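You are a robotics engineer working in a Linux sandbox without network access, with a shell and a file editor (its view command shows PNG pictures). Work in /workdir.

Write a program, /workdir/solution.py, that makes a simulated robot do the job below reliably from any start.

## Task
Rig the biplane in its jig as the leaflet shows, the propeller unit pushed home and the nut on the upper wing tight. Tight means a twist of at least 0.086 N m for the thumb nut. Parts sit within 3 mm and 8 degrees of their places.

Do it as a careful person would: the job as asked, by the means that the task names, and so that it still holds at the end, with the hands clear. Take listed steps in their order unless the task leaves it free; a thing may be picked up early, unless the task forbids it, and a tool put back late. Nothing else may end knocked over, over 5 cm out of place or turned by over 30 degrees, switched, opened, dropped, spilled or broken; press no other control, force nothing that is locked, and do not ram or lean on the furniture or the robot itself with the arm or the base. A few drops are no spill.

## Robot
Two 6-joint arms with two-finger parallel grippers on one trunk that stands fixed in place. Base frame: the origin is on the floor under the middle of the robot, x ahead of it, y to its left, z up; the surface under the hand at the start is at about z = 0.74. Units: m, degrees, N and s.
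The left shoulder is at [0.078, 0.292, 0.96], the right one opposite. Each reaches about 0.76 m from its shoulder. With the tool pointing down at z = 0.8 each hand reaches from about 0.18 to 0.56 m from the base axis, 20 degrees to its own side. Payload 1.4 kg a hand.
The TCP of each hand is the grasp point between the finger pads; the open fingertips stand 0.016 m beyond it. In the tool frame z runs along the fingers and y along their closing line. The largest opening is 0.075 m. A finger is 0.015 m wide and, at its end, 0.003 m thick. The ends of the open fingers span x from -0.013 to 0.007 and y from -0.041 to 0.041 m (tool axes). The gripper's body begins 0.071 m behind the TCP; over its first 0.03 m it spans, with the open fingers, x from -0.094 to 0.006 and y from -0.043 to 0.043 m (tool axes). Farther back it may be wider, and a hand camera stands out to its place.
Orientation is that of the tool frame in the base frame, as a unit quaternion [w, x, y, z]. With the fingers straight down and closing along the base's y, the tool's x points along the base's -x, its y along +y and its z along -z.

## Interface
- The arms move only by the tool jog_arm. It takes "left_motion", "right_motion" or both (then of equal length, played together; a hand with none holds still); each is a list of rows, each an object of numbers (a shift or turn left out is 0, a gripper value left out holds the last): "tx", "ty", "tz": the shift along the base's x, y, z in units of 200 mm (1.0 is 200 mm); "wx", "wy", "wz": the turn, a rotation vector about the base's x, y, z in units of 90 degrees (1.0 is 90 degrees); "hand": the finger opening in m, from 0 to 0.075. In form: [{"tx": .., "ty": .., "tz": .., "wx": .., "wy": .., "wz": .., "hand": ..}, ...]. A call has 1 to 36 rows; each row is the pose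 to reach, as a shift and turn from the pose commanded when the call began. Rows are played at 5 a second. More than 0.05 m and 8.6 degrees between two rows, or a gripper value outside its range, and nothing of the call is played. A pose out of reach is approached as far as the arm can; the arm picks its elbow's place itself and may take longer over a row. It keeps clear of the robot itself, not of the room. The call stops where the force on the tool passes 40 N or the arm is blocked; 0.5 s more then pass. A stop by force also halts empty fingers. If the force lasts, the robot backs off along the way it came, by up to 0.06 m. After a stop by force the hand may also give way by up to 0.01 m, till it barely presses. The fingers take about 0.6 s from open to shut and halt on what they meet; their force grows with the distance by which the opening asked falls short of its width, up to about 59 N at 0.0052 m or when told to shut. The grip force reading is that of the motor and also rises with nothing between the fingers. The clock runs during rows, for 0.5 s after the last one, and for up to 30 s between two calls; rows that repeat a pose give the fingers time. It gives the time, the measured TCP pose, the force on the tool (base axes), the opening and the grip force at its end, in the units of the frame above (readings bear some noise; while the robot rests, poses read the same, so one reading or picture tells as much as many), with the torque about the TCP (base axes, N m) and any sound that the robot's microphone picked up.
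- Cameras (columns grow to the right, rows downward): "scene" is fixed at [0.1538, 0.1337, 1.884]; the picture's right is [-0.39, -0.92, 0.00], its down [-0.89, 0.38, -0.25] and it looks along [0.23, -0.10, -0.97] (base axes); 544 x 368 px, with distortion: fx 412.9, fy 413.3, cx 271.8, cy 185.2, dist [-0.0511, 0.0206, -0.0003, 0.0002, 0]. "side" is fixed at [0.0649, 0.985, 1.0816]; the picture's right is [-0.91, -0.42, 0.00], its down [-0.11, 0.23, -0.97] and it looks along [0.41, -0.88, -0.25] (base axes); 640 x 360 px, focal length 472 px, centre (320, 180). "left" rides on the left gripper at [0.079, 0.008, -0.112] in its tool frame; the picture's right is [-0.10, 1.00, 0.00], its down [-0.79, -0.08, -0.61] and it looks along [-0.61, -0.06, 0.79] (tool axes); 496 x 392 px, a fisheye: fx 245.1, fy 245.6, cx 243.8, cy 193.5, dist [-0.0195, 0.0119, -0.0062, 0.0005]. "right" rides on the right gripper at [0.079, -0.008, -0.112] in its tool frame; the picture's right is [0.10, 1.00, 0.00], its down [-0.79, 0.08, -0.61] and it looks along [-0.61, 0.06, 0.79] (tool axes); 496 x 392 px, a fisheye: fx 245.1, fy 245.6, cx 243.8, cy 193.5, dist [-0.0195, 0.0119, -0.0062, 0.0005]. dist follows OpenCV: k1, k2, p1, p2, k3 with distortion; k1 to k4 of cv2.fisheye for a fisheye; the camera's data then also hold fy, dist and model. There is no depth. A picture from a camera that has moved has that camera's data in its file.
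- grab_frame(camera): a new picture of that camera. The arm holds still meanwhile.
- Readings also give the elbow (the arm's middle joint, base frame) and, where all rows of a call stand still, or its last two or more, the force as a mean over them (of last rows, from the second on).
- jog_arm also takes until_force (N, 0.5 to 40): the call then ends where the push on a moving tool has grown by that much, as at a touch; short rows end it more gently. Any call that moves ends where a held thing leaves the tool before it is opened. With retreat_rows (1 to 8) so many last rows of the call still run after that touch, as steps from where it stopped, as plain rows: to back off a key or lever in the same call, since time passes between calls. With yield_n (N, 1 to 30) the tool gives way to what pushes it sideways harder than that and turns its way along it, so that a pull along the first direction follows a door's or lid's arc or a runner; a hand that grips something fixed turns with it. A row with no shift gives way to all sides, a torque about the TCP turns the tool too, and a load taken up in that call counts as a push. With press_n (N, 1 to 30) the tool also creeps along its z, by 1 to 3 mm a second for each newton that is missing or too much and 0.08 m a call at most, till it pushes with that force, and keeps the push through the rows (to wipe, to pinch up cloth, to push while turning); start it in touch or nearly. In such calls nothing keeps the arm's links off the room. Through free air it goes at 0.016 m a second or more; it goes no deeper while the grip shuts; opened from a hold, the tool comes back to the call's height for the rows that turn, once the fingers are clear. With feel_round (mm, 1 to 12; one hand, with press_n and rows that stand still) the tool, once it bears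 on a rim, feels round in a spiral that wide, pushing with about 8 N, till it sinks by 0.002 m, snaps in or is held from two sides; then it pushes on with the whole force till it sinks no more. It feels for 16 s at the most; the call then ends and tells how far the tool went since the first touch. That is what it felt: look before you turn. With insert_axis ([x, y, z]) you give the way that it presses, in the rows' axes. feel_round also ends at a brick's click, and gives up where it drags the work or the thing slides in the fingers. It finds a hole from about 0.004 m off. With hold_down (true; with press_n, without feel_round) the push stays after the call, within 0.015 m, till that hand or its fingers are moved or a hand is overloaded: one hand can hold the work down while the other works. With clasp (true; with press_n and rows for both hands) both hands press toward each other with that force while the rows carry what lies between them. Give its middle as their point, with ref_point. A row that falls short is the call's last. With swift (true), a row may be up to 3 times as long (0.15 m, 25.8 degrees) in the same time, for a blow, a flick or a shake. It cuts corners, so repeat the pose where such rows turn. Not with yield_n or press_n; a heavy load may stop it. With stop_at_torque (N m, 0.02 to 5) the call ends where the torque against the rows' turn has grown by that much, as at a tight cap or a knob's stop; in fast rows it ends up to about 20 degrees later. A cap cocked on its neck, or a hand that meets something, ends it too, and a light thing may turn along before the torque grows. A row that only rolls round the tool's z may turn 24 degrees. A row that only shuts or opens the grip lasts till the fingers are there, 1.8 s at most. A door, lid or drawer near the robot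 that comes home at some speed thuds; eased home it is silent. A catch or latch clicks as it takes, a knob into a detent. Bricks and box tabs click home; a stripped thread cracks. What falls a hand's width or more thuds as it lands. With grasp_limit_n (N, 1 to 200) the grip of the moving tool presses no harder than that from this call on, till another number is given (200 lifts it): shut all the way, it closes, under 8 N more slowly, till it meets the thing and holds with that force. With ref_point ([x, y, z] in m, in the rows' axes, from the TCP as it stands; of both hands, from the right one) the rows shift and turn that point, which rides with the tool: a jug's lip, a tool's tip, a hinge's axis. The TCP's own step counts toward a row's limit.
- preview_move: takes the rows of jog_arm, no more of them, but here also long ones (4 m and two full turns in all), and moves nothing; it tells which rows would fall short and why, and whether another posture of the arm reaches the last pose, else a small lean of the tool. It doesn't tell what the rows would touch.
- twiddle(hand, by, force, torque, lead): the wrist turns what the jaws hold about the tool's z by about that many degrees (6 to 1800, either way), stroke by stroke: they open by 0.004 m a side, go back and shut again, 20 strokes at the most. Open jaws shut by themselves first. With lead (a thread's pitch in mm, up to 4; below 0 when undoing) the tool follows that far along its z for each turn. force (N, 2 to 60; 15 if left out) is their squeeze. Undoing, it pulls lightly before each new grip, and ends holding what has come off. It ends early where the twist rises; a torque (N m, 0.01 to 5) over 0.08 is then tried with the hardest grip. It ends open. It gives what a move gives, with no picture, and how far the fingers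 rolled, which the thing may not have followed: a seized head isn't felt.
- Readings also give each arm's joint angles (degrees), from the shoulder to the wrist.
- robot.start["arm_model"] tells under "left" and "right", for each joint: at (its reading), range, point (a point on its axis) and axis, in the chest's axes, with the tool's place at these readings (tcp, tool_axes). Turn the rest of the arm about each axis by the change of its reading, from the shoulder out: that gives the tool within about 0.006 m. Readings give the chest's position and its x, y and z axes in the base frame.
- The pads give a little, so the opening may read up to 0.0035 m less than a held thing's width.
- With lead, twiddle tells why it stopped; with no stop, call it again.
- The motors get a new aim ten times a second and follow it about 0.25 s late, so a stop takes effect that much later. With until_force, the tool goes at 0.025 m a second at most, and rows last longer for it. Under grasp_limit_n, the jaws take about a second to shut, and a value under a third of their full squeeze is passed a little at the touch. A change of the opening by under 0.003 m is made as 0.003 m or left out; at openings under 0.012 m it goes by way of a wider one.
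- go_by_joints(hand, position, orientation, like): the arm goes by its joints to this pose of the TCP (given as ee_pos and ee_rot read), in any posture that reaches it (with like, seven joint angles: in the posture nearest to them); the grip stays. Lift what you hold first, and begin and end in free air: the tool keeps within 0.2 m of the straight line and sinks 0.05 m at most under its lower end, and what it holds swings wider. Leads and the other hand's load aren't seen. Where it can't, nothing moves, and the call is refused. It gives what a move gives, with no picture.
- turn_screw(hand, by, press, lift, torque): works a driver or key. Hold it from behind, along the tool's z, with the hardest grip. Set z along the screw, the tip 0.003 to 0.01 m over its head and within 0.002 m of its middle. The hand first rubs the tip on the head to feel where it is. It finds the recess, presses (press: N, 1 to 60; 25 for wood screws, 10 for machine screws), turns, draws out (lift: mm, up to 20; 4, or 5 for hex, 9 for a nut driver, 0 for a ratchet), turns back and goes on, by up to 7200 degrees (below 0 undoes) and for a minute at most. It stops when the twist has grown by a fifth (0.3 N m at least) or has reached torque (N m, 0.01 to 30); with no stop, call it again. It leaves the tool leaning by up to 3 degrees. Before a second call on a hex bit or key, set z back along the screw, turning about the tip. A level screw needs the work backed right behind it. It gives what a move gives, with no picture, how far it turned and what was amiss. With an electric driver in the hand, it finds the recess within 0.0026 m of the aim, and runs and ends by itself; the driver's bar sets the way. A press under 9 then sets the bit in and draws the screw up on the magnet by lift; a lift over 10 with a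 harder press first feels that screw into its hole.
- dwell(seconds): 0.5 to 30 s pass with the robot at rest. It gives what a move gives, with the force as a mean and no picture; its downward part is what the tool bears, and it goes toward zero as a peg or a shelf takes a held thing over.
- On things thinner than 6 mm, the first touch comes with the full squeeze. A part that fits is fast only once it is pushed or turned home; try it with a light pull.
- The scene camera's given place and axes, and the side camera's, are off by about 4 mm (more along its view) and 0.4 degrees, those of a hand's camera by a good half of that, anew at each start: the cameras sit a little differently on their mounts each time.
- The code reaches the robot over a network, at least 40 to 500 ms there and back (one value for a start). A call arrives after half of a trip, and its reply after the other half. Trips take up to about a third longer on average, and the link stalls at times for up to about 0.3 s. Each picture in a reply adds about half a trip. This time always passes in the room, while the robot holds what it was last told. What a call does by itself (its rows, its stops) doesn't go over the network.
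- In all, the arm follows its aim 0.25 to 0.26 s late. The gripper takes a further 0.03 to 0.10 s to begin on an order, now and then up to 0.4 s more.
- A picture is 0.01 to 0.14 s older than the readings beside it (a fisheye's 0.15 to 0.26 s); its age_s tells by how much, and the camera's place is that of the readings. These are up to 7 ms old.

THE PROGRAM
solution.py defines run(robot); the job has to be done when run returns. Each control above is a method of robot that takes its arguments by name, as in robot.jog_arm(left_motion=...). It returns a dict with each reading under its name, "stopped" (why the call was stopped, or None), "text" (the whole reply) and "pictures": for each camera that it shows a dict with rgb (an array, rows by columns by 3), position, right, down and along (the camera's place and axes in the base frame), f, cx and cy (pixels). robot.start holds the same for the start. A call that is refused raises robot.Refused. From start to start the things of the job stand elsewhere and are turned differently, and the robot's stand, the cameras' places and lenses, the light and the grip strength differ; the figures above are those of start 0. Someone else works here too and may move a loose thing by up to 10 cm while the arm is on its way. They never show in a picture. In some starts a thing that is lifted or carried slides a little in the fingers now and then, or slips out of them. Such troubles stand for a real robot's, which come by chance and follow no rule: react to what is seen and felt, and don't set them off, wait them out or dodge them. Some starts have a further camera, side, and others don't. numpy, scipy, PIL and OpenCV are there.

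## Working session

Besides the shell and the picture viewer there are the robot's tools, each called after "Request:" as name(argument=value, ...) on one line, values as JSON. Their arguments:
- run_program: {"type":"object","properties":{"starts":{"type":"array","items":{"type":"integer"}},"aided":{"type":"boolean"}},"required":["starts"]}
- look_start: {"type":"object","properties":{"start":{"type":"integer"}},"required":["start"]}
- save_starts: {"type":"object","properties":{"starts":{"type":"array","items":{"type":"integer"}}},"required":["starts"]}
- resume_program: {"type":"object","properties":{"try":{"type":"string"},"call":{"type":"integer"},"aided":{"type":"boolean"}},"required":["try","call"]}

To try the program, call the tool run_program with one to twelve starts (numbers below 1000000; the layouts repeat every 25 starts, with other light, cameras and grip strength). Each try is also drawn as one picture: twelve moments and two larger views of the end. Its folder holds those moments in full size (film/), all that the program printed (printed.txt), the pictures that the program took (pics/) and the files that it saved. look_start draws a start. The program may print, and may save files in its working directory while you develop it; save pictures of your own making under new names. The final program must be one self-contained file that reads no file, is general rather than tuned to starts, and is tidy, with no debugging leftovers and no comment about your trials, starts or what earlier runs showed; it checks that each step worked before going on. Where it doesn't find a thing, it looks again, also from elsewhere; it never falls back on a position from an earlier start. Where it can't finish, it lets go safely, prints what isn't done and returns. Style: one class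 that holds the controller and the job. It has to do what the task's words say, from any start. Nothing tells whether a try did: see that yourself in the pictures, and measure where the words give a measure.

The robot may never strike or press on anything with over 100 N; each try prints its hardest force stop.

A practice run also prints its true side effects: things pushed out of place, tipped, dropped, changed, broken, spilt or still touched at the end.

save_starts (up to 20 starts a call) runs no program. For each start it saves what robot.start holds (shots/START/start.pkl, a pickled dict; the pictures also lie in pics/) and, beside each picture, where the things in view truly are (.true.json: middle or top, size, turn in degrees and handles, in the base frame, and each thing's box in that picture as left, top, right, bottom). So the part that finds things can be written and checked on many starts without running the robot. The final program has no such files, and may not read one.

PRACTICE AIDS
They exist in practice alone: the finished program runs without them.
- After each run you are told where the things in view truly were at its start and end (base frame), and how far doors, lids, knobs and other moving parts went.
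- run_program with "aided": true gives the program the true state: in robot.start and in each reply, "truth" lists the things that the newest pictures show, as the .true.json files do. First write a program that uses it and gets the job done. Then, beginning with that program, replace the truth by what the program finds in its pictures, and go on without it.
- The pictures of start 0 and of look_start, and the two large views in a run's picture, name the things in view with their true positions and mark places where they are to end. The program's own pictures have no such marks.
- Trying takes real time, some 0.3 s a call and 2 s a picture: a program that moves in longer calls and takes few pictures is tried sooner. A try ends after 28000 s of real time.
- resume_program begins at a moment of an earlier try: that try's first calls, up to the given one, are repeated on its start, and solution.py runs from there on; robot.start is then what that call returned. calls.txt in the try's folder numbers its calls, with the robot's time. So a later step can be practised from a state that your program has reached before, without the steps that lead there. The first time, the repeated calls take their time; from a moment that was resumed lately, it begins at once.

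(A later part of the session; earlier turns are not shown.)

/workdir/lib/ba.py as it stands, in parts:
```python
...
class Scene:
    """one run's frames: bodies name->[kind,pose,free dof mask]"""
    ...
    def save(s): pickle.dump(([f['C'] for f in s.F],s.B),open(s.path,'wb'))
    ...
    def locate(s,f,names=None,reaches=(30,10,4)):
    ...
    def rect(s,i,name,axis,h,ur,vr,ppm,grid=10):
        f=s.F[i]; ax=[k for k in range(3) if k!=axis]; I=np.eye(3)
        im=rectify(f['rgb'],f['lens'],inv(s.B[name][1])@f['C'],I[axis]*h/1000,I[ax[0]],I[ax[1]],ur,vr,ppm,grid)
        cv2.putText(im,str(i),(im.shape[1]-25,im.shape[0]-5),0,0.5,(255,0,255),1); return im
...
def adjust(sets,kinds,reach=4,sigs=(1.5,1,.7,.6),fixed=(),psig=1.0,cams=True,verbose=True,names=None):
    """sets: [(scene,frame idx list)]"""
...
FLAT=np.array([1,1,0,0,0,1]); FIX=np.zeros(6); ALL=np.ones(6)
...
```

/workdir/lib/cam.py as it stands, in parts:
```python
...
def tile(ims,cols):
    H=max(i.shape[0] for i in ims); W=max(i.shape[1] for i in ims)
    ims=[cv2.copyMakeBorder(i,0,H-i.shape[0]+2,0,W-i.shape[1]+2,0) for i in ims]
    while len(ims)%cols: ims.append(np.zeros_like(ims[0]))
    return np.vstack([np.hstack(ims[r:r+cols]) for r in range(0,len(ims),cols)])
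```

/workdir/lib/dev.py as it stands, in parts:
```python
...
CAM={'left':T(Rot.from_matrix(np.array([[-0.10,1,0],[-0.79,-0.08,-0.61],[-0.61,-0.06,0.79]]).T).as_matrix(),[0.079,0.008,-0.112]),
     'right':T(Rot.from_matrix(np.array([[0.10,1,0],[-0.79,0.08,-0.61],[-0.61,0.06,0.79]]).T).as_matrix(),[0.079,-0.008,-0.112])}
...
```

Request:
run_program(starts=[36], aided=true)

```text
start 36: the program ran to its end; ended at 103 s after 91 calls; force stops 0; side effects: none; picture: runs/009_start36/film.png
truly, at the start (base frame, m): lower wing middle [0.345, 0.32, 0.76], turned -90.0 degrees; upper wing middle [0.427, 0.32, 0.757], turned -90.0 degrees; tailplane middle [0.507, 0.32, 0.756], turned -90.0 degrees; fuselage middle [0.398, -0.074, 0.778], turned -97.0 degrees; wing strut middle [0.487, -0.314, 0.775], turned -90.0 degrees; wing strut middle [0.487, -0.35, 0.775], turned -90.0 degrees; wing pylon middle [0.669, -0.249, 0.751], turned 47.0 degrees; tail fin middle [0.492, -0.386, 0.77], turned -90.0 degrees; propeller unit middle [0.355, -0.345, 0.771], turned -90.0 degrees; thumb nut middle [0.486, -0.269, 0.749], turned 7.0 degrees; mailing box lid flap middle [0.25, -0.531, 0.741], turned to 0.0 degrees (shut 90.0, open 0.0); mailing box lid middle [0.25, -0.623, 0.741], turned to 0.0 degrees (shut 90.0, open 0.0); mailing box right lid wing middle [0.359, -0.62, 0.741], turned to 0.0 degrees (shut 90.0, open 0.0); mailing box left lid wing middle [0.141, -0.62, 0.741], turned to 0.0 degrees (shut 90.0, open 0.0); mailing box back wall middle [0.25, -0.72, 0.741], turned to -0.0 degrees (shut 90.0, open 0.0); mailing box right back ear middle [0.369, -0.72, 0.741], turned to 0.0 degrees (shut 90.0, open 0.0)
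truly, at the end (base frame, m): lower wing middle [0.345, 0.32, 0.76], turned -90.0 degrees; upper wing middle [0.427, 0.32, 0.757], turned -90.0 degrees; tailplane middle [0.507, 0.32, 0.756], turned -90.0 degrees; fuselage middle [0.398, -0.074, 0.778], turned -97.0 degrees; wing strut middle [0.487, -0.314, 0.775], turned -90.0 degrees; wing strut middle [0.487, -0.35, 0.775], turned -90.0 degrees; wing pylon middle [0.669, -0.249, 0.751], turned 47.0 degrees; tail fin middle [0.492, -0.386, 0.77], turned -90.0 degrees; propeller unit middle [0.355, -0.345, 0.771], turned -90.0 degrees; thumb nut middle [0.486, -0.269, 0.749], turned 7.0 degrees; biplane leaflet middle [0.671, 0.016, 0.885], turned -89.0 degrees; mailing box lid flap middle [0.25, -0.531, 0.741], turned to 0.0 degrees (shut 90.0, open 0.0)
truly, parts that move: mailing box lid flap turns from 90 (shut) to 0 (open) degrees: 0 at the start, 0 to 0 on the way, 0 at the end; mailing box lid turns from 90 (shut) to 0 (open) degrees: 0 at the start, 0 to 0 on the way, 0 at the end; mailing box right lid wing turns from 90 (shut) to 0 (open) degrees: 0 at the start, 0 to 0 on the way, 0 at the end; mailing box left lid wing turns from 90 (shut) to 0 (open) degrees: 0 at the start, 0 to 0 on the way, 0 at the end; mailing box back wall turns from 90 (shut) to 0 (open) degrees: -0 at the start, -0 to -0 on the way, -0 at the end; mailing box right back ear turns from 90 (shut) to 0 (open) degrees: 0 at the start, 0 to 0 on the way, 0 at the end
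[0.34717994 0.00178272 0.99945539]
[ 0.36111638 -0.02574651  0.99463372]
SHORT [0.00138362 0.05394651 0.00436628]
SHORT [-0.1055     -0.00211924 -0.0013    ]
SHORT [-0.0627 -0.005   0.0007]
SHORT [-0.0603 -0.0154 -0.0062]
SHORT [-0.06411924 -0.0298     -0.0063    ]
SHORT [-0.0754     -0.04068076 -0.0063    ]
```

```bash
cd /workdir; cat >> lib/ba.py <<'E'
def standard(s,tr=None):
    tr=tr or s.data['start']['truth']; t={x['name']:x for x in tr}; f=t['tail fin']['centre']; x,y=f[0]-.147,f[1]+.706
    s.B=dict(bench=['bench',T(None,[x,y,.74]),FIX],jig=['jig',T(None,[x+.07,y-.305,.74]),FLAT],rack=['rack',T(None,[x,y,.74]),FIX],stand=['stand',T(None,[x+.083,y-.52,.74]),FIX],tray=['tray',T(None,[x+.142,y-.67,.74]),FIX],
     lower=['lower',T(None,[x,y,.755]),FIX],upper=['upper',T(None,[x+.082,y,.755]),FIX],tail=['tail',T(None,[x+.162,y,.755]),FIX],
     s1=['strut',T(None,[x+.142,y-.634,.745]),ALL],s2=['strut',T(None,[x+.142,y-.67,.745]),ALL],fin=['fin',T(None,[x+.142,y-.706,.745]),ALL],leaflet=['leaflet',T(None,[x+.32,y-.34,.74]),FLAT])
    f=t['fuselage']; R=Rz(f['yaw']+90)@Ry(f['tilt']); s.B['fus']=['fus',T(R,np.array(f['centre'])-R@[.0378,0,.0135]),ALL]
    return t
E
cat > /tmp/a.py <<'E'
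import sys,glob; sys.path.insert(0,'/workdir/lib')
from ba import *
s=Scene(sorted(glob.glob('runs/*start36'))[-1][5:]); standard(s); print(s.run)
print([tuple(np.round(s.locate(f),2).tolist())[1] for f in s.F])
for r in (4,3): adjust([(s,range(1,len(s.F)))],[],r)
s.save()
s.B['g']=['nut',None,FIX]; ims=[]
for i,ax,h,ur in ((11,0,6,(-90,90)),(9,0,6,(-90,90)),(17,1,0,(-110,110)),(15,1,0,(-110,110))):
    s.B['g'][1]=s.F[i+1]['C']@inv(CAM['right']); ims.append(s.rect(i,'g',ax,h,ur,(-150,25),3.4))
cv2.imwrite('v/a.png',tile(ims,2)[::-1,:][::-1])
E
python3 /tmp/a.py
```

```text
009_start36
[0.73, 0.67, 0.73, 0.67, 0.62, 0.65, 0.65, 0.69, 0.71, 0.69, 0.71, 0.69, 0.63, 0.67, 0.63, 0.66, 0.65, 0.64, 0.66, 0.64, 0.66, 0.66, 0.66, 0.68, 0.71, 0.73, 0.7, 0.66, 0.68, 0.71, 0.66, 0.71, 0.61, 0.73, 0.63, 0.72, 0.72, 0.72, 0.71, 0.73, 0.65, 0.72, 0.71]
rms 0.33 inl 0.70 worst [(32, np.float64(0.61)), (34, np.float64(0.63)), (14, np.float64(0.65)), (40, np.float64(0.65))]
rms 0.33 inl 0.70 worst [(32, np.float64(0.63)), (34, np.float64(0.64)), (14, np.float64(0.65)), (4, np.float64(0.65))]
```

View /workdir/v/a.png

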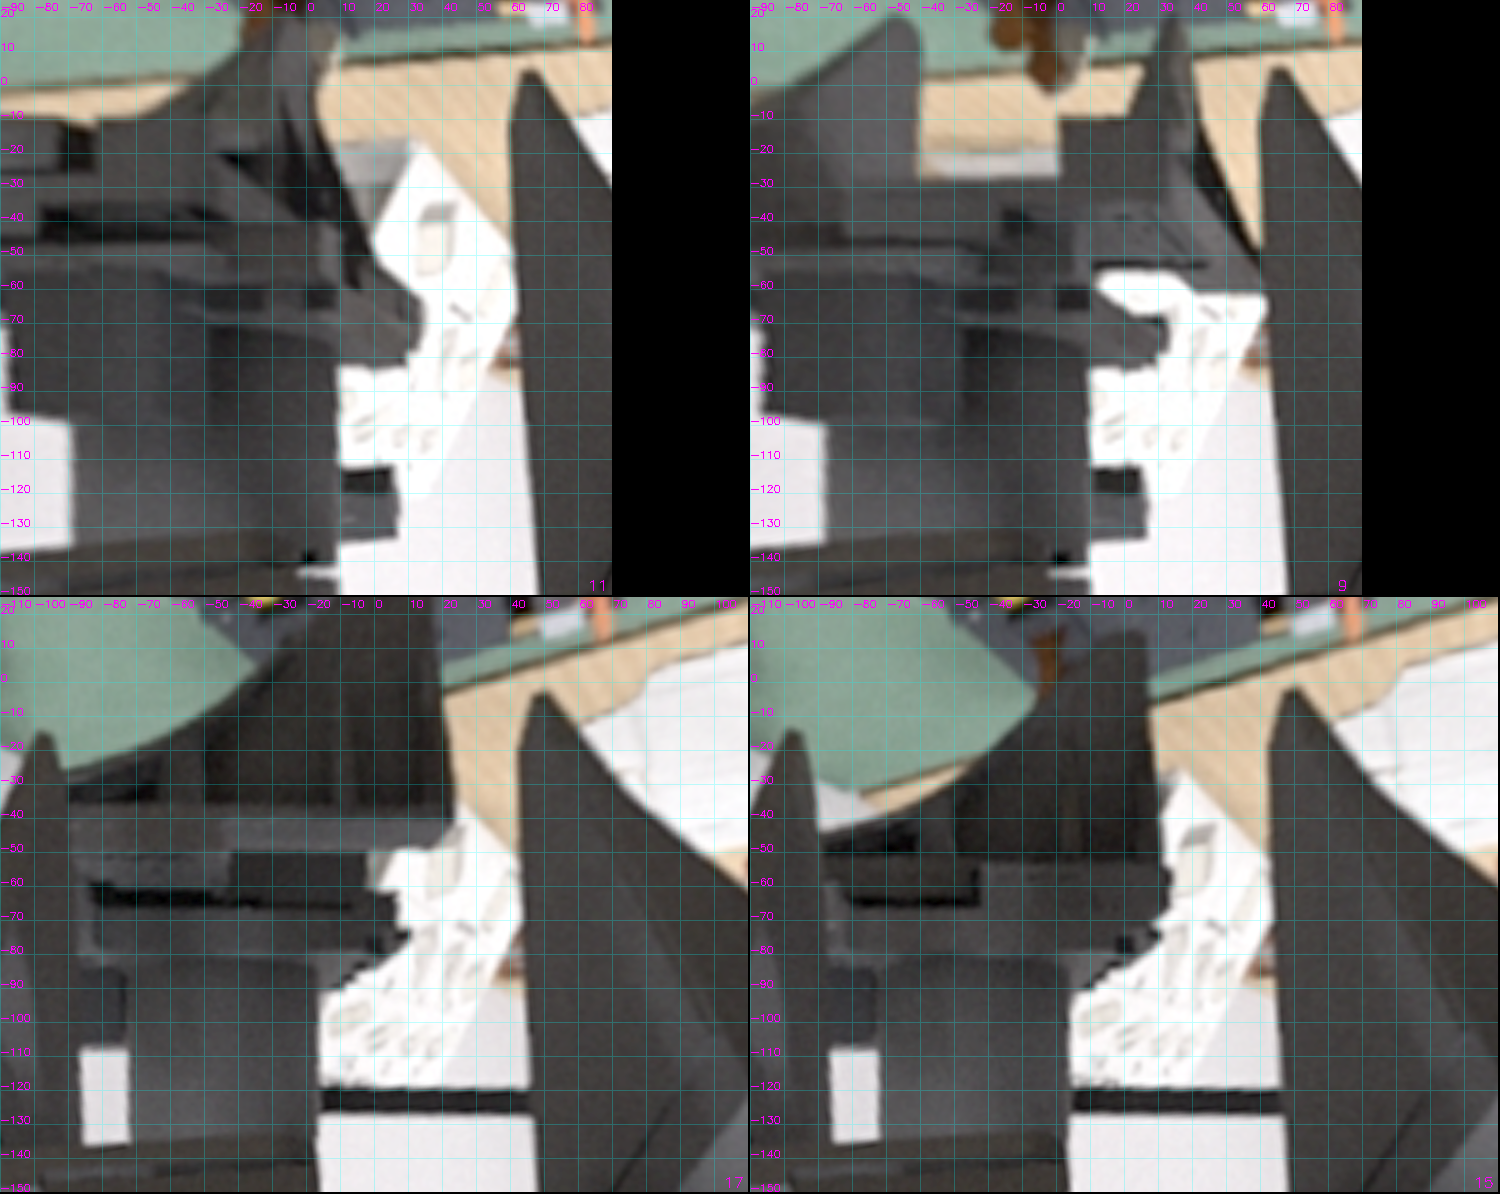

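```bash
cd /workdir && ls -la . lib tools runs | head -100 && wc -l lib/*.py tools/*.py
```

```text
.:
total 48
drwxr-xr-x  9 agent agent 4096 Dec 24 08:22 .
drwxr-xr-x 22 root  root  4096 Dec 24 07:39 ..
-rw-r--r--  1 agent agent 3358 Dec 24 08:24 fit.json
drwxr-xr-x  3 agent agent 4096 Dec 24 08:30 lib
drwxr-xr-x  2 agent agent 4096 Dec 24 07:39 pics
drwxr-xr-x 10 agent agent 4096 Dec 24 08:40 runs
drwxr-xr-x 32 agent agent 4096 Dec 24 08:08 shots
-rw-r--r--  1 agent agent  947 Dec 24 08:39 solution.py
drwxr-xr-x  3 agent agent 4096 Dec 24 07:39 start0
drwxr-xr-x  2 agent agent 4096 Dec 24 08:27 tools
drwxr-xr-x  2 agent agent 4096 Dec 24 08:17 v

lib:
total 60
drwxr-xr-x 3 agent agent 4096 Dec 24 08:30 .
drwxr-xr-x 9 agent agent 4096 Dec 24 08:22 ..
drwxr-xr-x 2 agent agent 4096 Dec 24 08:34 __pycache__
-rw-r--r-- 1 agent agent 8465 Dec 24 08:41 ba.py
-rw-r--r-- 1 agent agent 2830 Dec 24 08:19 cam.py
-rw-r--r-- 1 agent agent 3978 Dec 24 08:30 dev.py
-rw-r--r-- 1 agent agent 2252 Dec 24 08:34 kin.py
-rw-r--r-- 1 agent agent 3129 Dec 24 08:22 models.py
-rw-r--r-- 1 agent agent 4600 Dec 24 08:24 models2.py
-rw-r--r-- 1 agent agent  930 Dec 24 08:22 shapes.py
-rw-r--r-- 1 agent agent 8120 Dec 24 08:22 vis.py

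runs:
total 40
drwxr-xr-x 10 agent agent 4096 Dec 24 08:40 .
drwxr-xr-x  9 agent agent 4096 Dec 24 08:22 ..
drwxr-xr-x  3 agent agent 4096 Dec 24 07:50 002_start1
drwxr-xr-x  4 agent agent 4096 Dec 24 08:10 004_start16
drwxr-xr-x  4 agent agent 4096 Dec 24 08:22 005_start1
drwxr-xr-x  4 agent agent 4096 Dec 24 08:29 006_start19
drwxr-xr-x  4 agent agent 4096 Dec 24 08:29 006_start3
drwxr-xr-x  4 agent agent 4096 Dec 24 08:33 007_start16
drwxr-xr-x  4 agent agent 4096 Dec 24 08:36 008_start16
drwxr-xr-x  4 agent agent 4096 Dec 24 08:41 009_start36

tools:
total 28
drwxr-xr-x 2 agent agent 4096 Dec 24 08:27 .
drwxr-xr-x 9 agent agent 4096 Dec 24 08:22 ..
-rw-r--r-- 1 agent agent  289 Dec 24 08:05 crop.py
-rw-r--r-- 1 agent agent 2681 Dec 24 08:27 kfit.py
-rw-r--r-- 1 agent agent  874 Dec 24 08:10 mont.py
-rw-r--r-- 1 agent agent  819 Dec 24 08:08 truths.py
-rw-r--r-- 1 agent agent  853 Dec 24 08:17 zoom.py
  128 lib/ba.py
   47 lib/cam.py
   65 lib/dev.py
   47 lib/kin.py
   42 lib/models.py
   50 lib/models2.py
   14 lib/shapes.py
  117 lib/vis.py
    9 tools/crop.py
   39 tools/kfit.py
   18 tools/mont.py
   19 tools/truths.py
   13 tools/zoom.py
  608 total
```

```bash
cd /workdir && cat lib/kin.py lib/cam.py lib/dev.py lib/shapes.py
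```

```text
import numpy as np
from scipy.spatial.transform import Rotation as Rot
def rv(w):
    w=np.asarray(w,float); t=np.linalg.norm(w)
    if t<1e-12: return np.eye(3)
    k=w/t; K=np.array([[0,-k[2],k[1]],[k[2],0,-k[0]],[-k[1],k[0],0]])
    return np.eye(3)+np.sin(t)*K+(1-np.cos(t))*K@K
def lg(R): return Rot.from_matrix(R).as_rotvec()
def Rx(a): return rv([np.radians(a),0,0])
def Ry(a): return rv([0,np.radians(a),0])
def Rz(a): return rv([0,0,np.radians(a)])
def T(R=None,p=(0,0,0)):
    M=np.eye(4)
    if R is not None: M[:3,:3]=R
    M[:3,3]=p; return M
def inv(M): return T(M[:3,:3].T,-M[:3,:3].T@M[:3,3])
def q2R(q): return Rot.from_quat([q[1],q[2],q[3],q[0]]).as_matrix()
DOWN=np.diag([-1.,1,-1])
class Arm:
    def __init__(s,start,h):
        m=start['arm_model'][h]; k=[0,1,3,4,5,6]
        s.at=np.radians(np.array(m['at'])[k]); s.rng=np.radians(np.array(m['range'])[k])
        c=np.array(start['chest position'])
        s.pt=np.array(m['point'])[k]+c; s.ax=np.array(m['axis'])[k]; s.ax/=np.linalg.norm(s.ax,axis=1)[:,None]
        s.T0=T(Rot.from_matrix(np.array(m['tool_axes']).T).as_matrix(),np.array(m['tcp'])+c)
    def fk(s,q,full=False):
        M=np.eye(4); P=[];A=[]
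        for i in range(6):
            P.append(M[:3,:3]@s.pt[i]+M[:3,3]); A.append(M[:3,:3]@s.ax[i])
            R=rv(s.ax[i]*(q[i]-s.at[i])); M=M@T(R,s.pt[i]-R@s.pt[i])
        M=M@s.T0
        if not full: return M
        P=np.array(P);A=np.array(A)
        return M,np.vstack([np.cross(A,M[:3,3]-P).T,A.T]),P,A
    def ik(s,G,q=None,margin=0.03):
        q=s.at.copy() if q is None else np.array(q)
        for it in range(60):
            M,J,_,_=s.fk(q,True)
            e=np.r_[G[:3,3]-M[:3,3],lg(G[:3,:3]@M[:3,:3].T)*0.2]; J[3:]*=0.2
            if np.linalg.norm(e)<1e-5: return q,True
            d=np.linalg.solve(J.T@J+1e-5*np.eye(6),J.T@e); d*=min(1,0.4/np.abs(d).max())
            q=np.clip(q+d,s.rng[:,0]+margin,s.rng[:,1]-margin)
        return q,False
def qest(a,h,r):
    q=np.radians(np.array(r[h+'_joint angles'])[[0,1,3,4,5,6]]); M,J,P,A=a.fk(q,True)
    e=np.r_[(r[h+'_ee_pos']-M[:3,3])/1e-4,lg(q2R(r[h+'_ee_rot'])@M[:3,:3].T)/8e-4,np.zeros(6)]
    return q+np.linalg.lstsq(np.vstack([J[:3]/1e-4,J[3:]/8e-4,np.eye(6)/6e-4]),e,rcond=None)[0]
import numpy as np, cv2
from kin import *
class Lens:
    def __init__(s,p):
        s.f=np.array([p['f'],p.get('fy',p['f'])]); s.c=np.array([p['cx'],p['cy']]); s.fish=p.get('model')=='fisheye'
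        s.k=np.array(p.get('dist',np.zeros(5)),float); s.h,s.w=p['rgb'].shape[:2]
    def project(s,X):
        k=s.k
        if s.fish:
            r=np.hypot(X[...,0],X[...,1])+1e-12; t=np.arctan2(r,X[...,2]); u=np.minimum(t*t,2.2)
            m=X[...,:2]*(t*(1+u*(k[0]+u*(k[1]+u*(k[2]+u*k[3]))))/r)[...,None]
        else:
            m=X[...,:2]/np.maximum(X[...,2:],1e-3); x,y=m[...,0],m[...,1]; u=np.minimum(x*x+y*y,1.5)
            m=m*(1+u*(k[0]+u*(k[1]+u*k[4])))[...,None]+np.stack([2*k[2]*x*y+k[3]*(u+2*x*x),k[2]*(u+2*y*y)+2*k[3]*x*y],-1)
        return m*s.f+s.c
    def rays(s,uv):
        m=(np.asarray(uv,float)-s.c)/s.f; k=s.k
        if s.fish:
            r=np.hypot(m[...,0],m[...,1])+1e-12; t=r.copy()
            for _ in range(4): u=t*t; t=r/(1+u*(k[0]+u*(k[1]+u*(k[2]+u*k[3]))))
            return np.concatenate([m*(np.sin(t)/r)[...,None],np.cos(t)[...,None]],-1)
        X=np.concatenate([m,np.ones_like(m[...,:1])],-1)
        for _ in range(4): X[...,:2]+=(uv-s.project(X))/s.f
        return X/np.linalg.norm(X,axis=-1,keepdims=True)
def campose(p): return T(Rot.from_matrix(np.array([p['right'],p['down'],p['along']]).T).as_matrix(),p['position'])
def ap(M,X): return np.asarray(X)@M[:3,:3].T+M[:3,3]
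def rectify(rgb,lens,C,O,u,v,ur,vr,ppm,grid=10,gamma=0.75):
    """plane O+a*u+b*v (a,b mm); picture x=a, picture y=-b"""
    a=np.arange(ur[0],ur[1],1/ppm); b=np.arange(vr[1],vr[0],-1/ppm)
    X=np.array(O)+a[None,:,None]*np.array(u)/1000+b[:,None,None]*np.array(v)/1000
    uv=lens.project(ap(inv(C),X)).astype(np.float32)
    im=cv2.remap(rgb[...,::-1].copy(),uv[...,0],uv[...,1],cv2.INTER_CUBIC)
    im=np.clip((im/max(np.percentile(im,99.5),1))**gamma*255,0,255).astype(np.uint8)
    ov=im.copy()
    for g in np.arange(np.ceil(ur[0]/grid)*grid,ur[1],grid):
        x=int(round((g-ur[0])*ppm)); cv2.line(ov,(x,0),(x,9999),(255,255,0),1)
    for g in np.arange(np.ceil(vr[0]/grid)*grid,vr[1],grid):
        y=int(round((vr[1]-g)*ppm)); cv2.line(ov,(0,y),(9999,y),(255,255,0),1)
    im=cv2.addWeighted(im,0.75,ov,0.25,0)
    for g in np.arange(np.ceil(ur[0]/grid)*grid,ur[1],grid): cv2.putText(im,'%g'%g,(int((g-ur[0])*ppm)+1,10),0,0.35,(255,0,255),1)
    for g in np.arange(np.ceil(vr[0]/grid)*grid,vr[1],grid): cv2.putText(im,'%g'%g,(0,int((vr[1]-g)*ppm)-1),0,0.35,(255,0,255),1)
    return im
def tile(ims,cols):
    H=max(i.shape[0] for i in ims); W=max(i.shape[1] for i in ims)
    ims=[cv2.copyMakeBorder(i,0,H-i.shape[0]+2,0,W-i.shape[1]+2,0) for i in ims]
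    while len(ims)%cols: ims.append(np.zeros_like(ims[0]))
    return np.vstack([np.hstack(ims[r:r+cols]) for r in range(0,len(ims),cols)])
import numpy as np, pickle, time
from kin import *
CAM={'left':T(Rot.from_matrix(np.array([[-0.10,1,0],[-0.79,-0.08,-0.61],[-0.61,-0.06,0.79]]).T).as_matrix(),[0.079,0.008,-0.112]),
     'right':T(Rot.from_matrix(np.array([[0.10,1,0],[-0.79,0.08,-0.61],[-0.61,0.06,0.79]]).T).as_matrix(),[0.079,-0.008,-0.112])}
GP=np.array([[0,0.04,0.016],[0,-0.04,0.016],[-0.094,0.075,-0.065],[-0.094,-0.075,-0.065],[0.006,0.075,-0.065],[0.006,-0.075,-0.065],[0.1,0,-0.1],[-0.05,0.055,-0.025],[-0.05,-0.055,-0.025]])
class Dev:
    def __init__(s,r):
        s.r=r; s.last=r.start; s.arm={h:Arm(r.start,h) for h in CAM}; s.cmd={h:s.pose(h) for h in CAM}; s.log=[]; s.frames=[]
    def pose(s,h): return T(q2R(s.last[h+'_ee_rot']),s.last[h+'_ee_pos'])
    def q(s,h): return np.radians(np.array(s.last[h+'_joint angles'])[[0,1,3,4,5,6]])
    def rows(s,h,Gs,hand=None,step=0.03,ang=7,hold=0):
        C=s.cmd[h]; A=C; rows=[]
        for G in Gs:
            d=G[:3,3]-A[:3,3]; w=lg(G[:3,:3]@A[:3,:3].T)
            n=int(max(np.linalg.norm(d)/step,np.degrees(np.linalg.norm(w))/ang))+1
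            for i in range(1,n+1):
                rows.append(T(rv(w*i/n)@A[:3,:3],A[:3,3]+d*i/n))
            A=G
        return rows+[A]*hold
    def play(s,h,Ms,hand=None,**kw):
        while Ms:
            C=s.cmd[h]; rows=[]
            for M in Ms[:36]:
                row=dict(zip(('tx','ty','tz','wx','wy','wz'),map(float,np.r_[(M[:3,3]-C[:3,3])/0.2,lg(M[:3,:3]@C[:3,:3].T)/(np.pi/2)])))
                if hand is not None: row['hand']=hand
                rows.append(row)
            s.last=s.r.jog_arm(**{h+'_motion':rows},**kw); s.cmd[h]=Ms[:36][-1]; Ms=Ms[36:]
            s.log.append((h,s.cmd[h],{k:v for k,v in s.last.items() if k not in('pictures','truth')}))
            if s.last['stopped']: print('stopped',s.last['stopped']); break
        e=s.pose(h)[:3,3]-s.cmd[h][:3,3]
        if 'out of reach' in s.last['text']: print('SHORT',e)
    def go(s,h,*Gs,hand=None,step=0.03,ang=7,hold=0,**kw):
        s.play(h,s.rows(h,Gs,step=step,ang=ang,hold=hold),hand,**kw)
    def goj(s,h,G,hand=None):
        a=s.arm[h]; q0,_=a.ik(s.cmd[h],s.q(h)); q1,ok=a.ik(G,q0)
        n=int(np.abs(q1-q0).max()/0.08)+1
        s.go(h,*([a.fk(q0+(q1-q0)*i/n) for i in range(1,n)]+[G]),hand=hand,step=0.048,ang=8.4)
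    def grab(s,c,tag=''):
        g=s.r.grab_frame(camera=c); p=dict(g['pictures'][c]); p['cam']=c; p['tag']=tag; p['truth']=g.get('truth')
        p['read']={k:v for k,v in s.last.items() if k not in('pictures','truth','text')}; p['cmd']=dict(s.cmd)
        s.frames.append(p); return p
    def save(s): pickle.dump(dict(log=s.log,frames=s.frames,start={k:v for k,v in s.r.start.items()}),open('data.pkl','wb'))
    def viewpose(s,h,P,d,yaw,pitch,zmin,up=12):
        # camera looks at P from distance d; pitch>0 tips the fingers away from the camera side
        best=None
        for lean in range(0,50,5):
            b=s.arm[h].pt[0]; az=np.arctan2(P[1]-b[1],P[0]-b[0])
            R=rv(-np.radians(lean)*np.array([-np.sin(az),np.cos(az),0]))@Rz(yaw)@Ry(-pitch)@DOWN
            ray=R@CAM[h][:3,:3]@np.array([0,-np.sin(np.radians(up)),np.cos(np.radians(up))])
            for dd in np.arange(d,d+0.2,0.01):
                G=T(R,np.array(P)-ray*dd-R@CAM[h][:3,3])
                if (GP@R.T+G[:3,3])[:,2].min()>zmin: break
            else: continue
            q,ok=s.arm[h].ik(G,margin=0.06)
            if ok: return G
    def survey(s,h,P,d,zmin,views,tag,zsafe=0.9):
        for yaw,pitch in views:
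            G=s.viewpose(h,P,d,yaw,pitch,zmin)
            if G is None: print('no view',tag,yaw,pitch); continue
            a=s.arm[h]; q0,_=a.ik(s.cmd[h],s.q(h)); q1,_=a.ik(G,q0)
            n=int(np.abs(q1-q0).max()/0.1)+1; Ms=[]
            for i in range(1,n):
                M=a.fk(q0+(q1-q0)*i/n); low=(GP@M[:3,:3].T+M[:3,3])[:,2].min()
                M[2,3]+=max(0,zmin-low); Ms.append(M)
            s.go(h,*Ms,G,step=0.048,ang=8.4,hand=0.075,hold=1); s.grab(h,tag)
import numpy as np
def prism(poly,a,b,paint,side=None,axis=2):
    """outline in the two other axes (in their order), from a to b along axis"""
    return np.array([np.insert(np.array(p,float),axis,h) for h in (a,b) for p in poly]),paint,side,axis
def box(x0,x1,y0,y1,z0,z1,paint,side=None,axis=2):
    return np.array([(x,y,z) for x in (x0,x1) for y in (y0,y1) for z in (z0,z1)],float),paint,side,axis
def ring(u,v,r,n=12): return [(u+r*np.cos(a),v+r*np.sin(a)) for a in (np.arange(n)+.5)*2*np.pi/n]
def rod(u,v,r,a,b,paint,axis=2,n=12,tip=None):
    s=prism(ring(u,v,r,n),a,b,paint,None,axis)
    if tip: s=(np.vstack([s[0],prism(ring(u,v,tip[0],n),tip[1],0,paint,None,axis)[0][:n]]),)+s[1:]
    return s
def mark(poly,h,paint,axis=2): return prism(poly,h-.03,h+.03,paint,'flat',axis)
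def rect(u,v,du,dv): return [(u-du,v-dv),(u+du,v-dv),(u+du,v+dv),(u-du,v+dv)]
def both(poly): return list(poly)+[(u,-v) for u,v in poly[::-1]]
```

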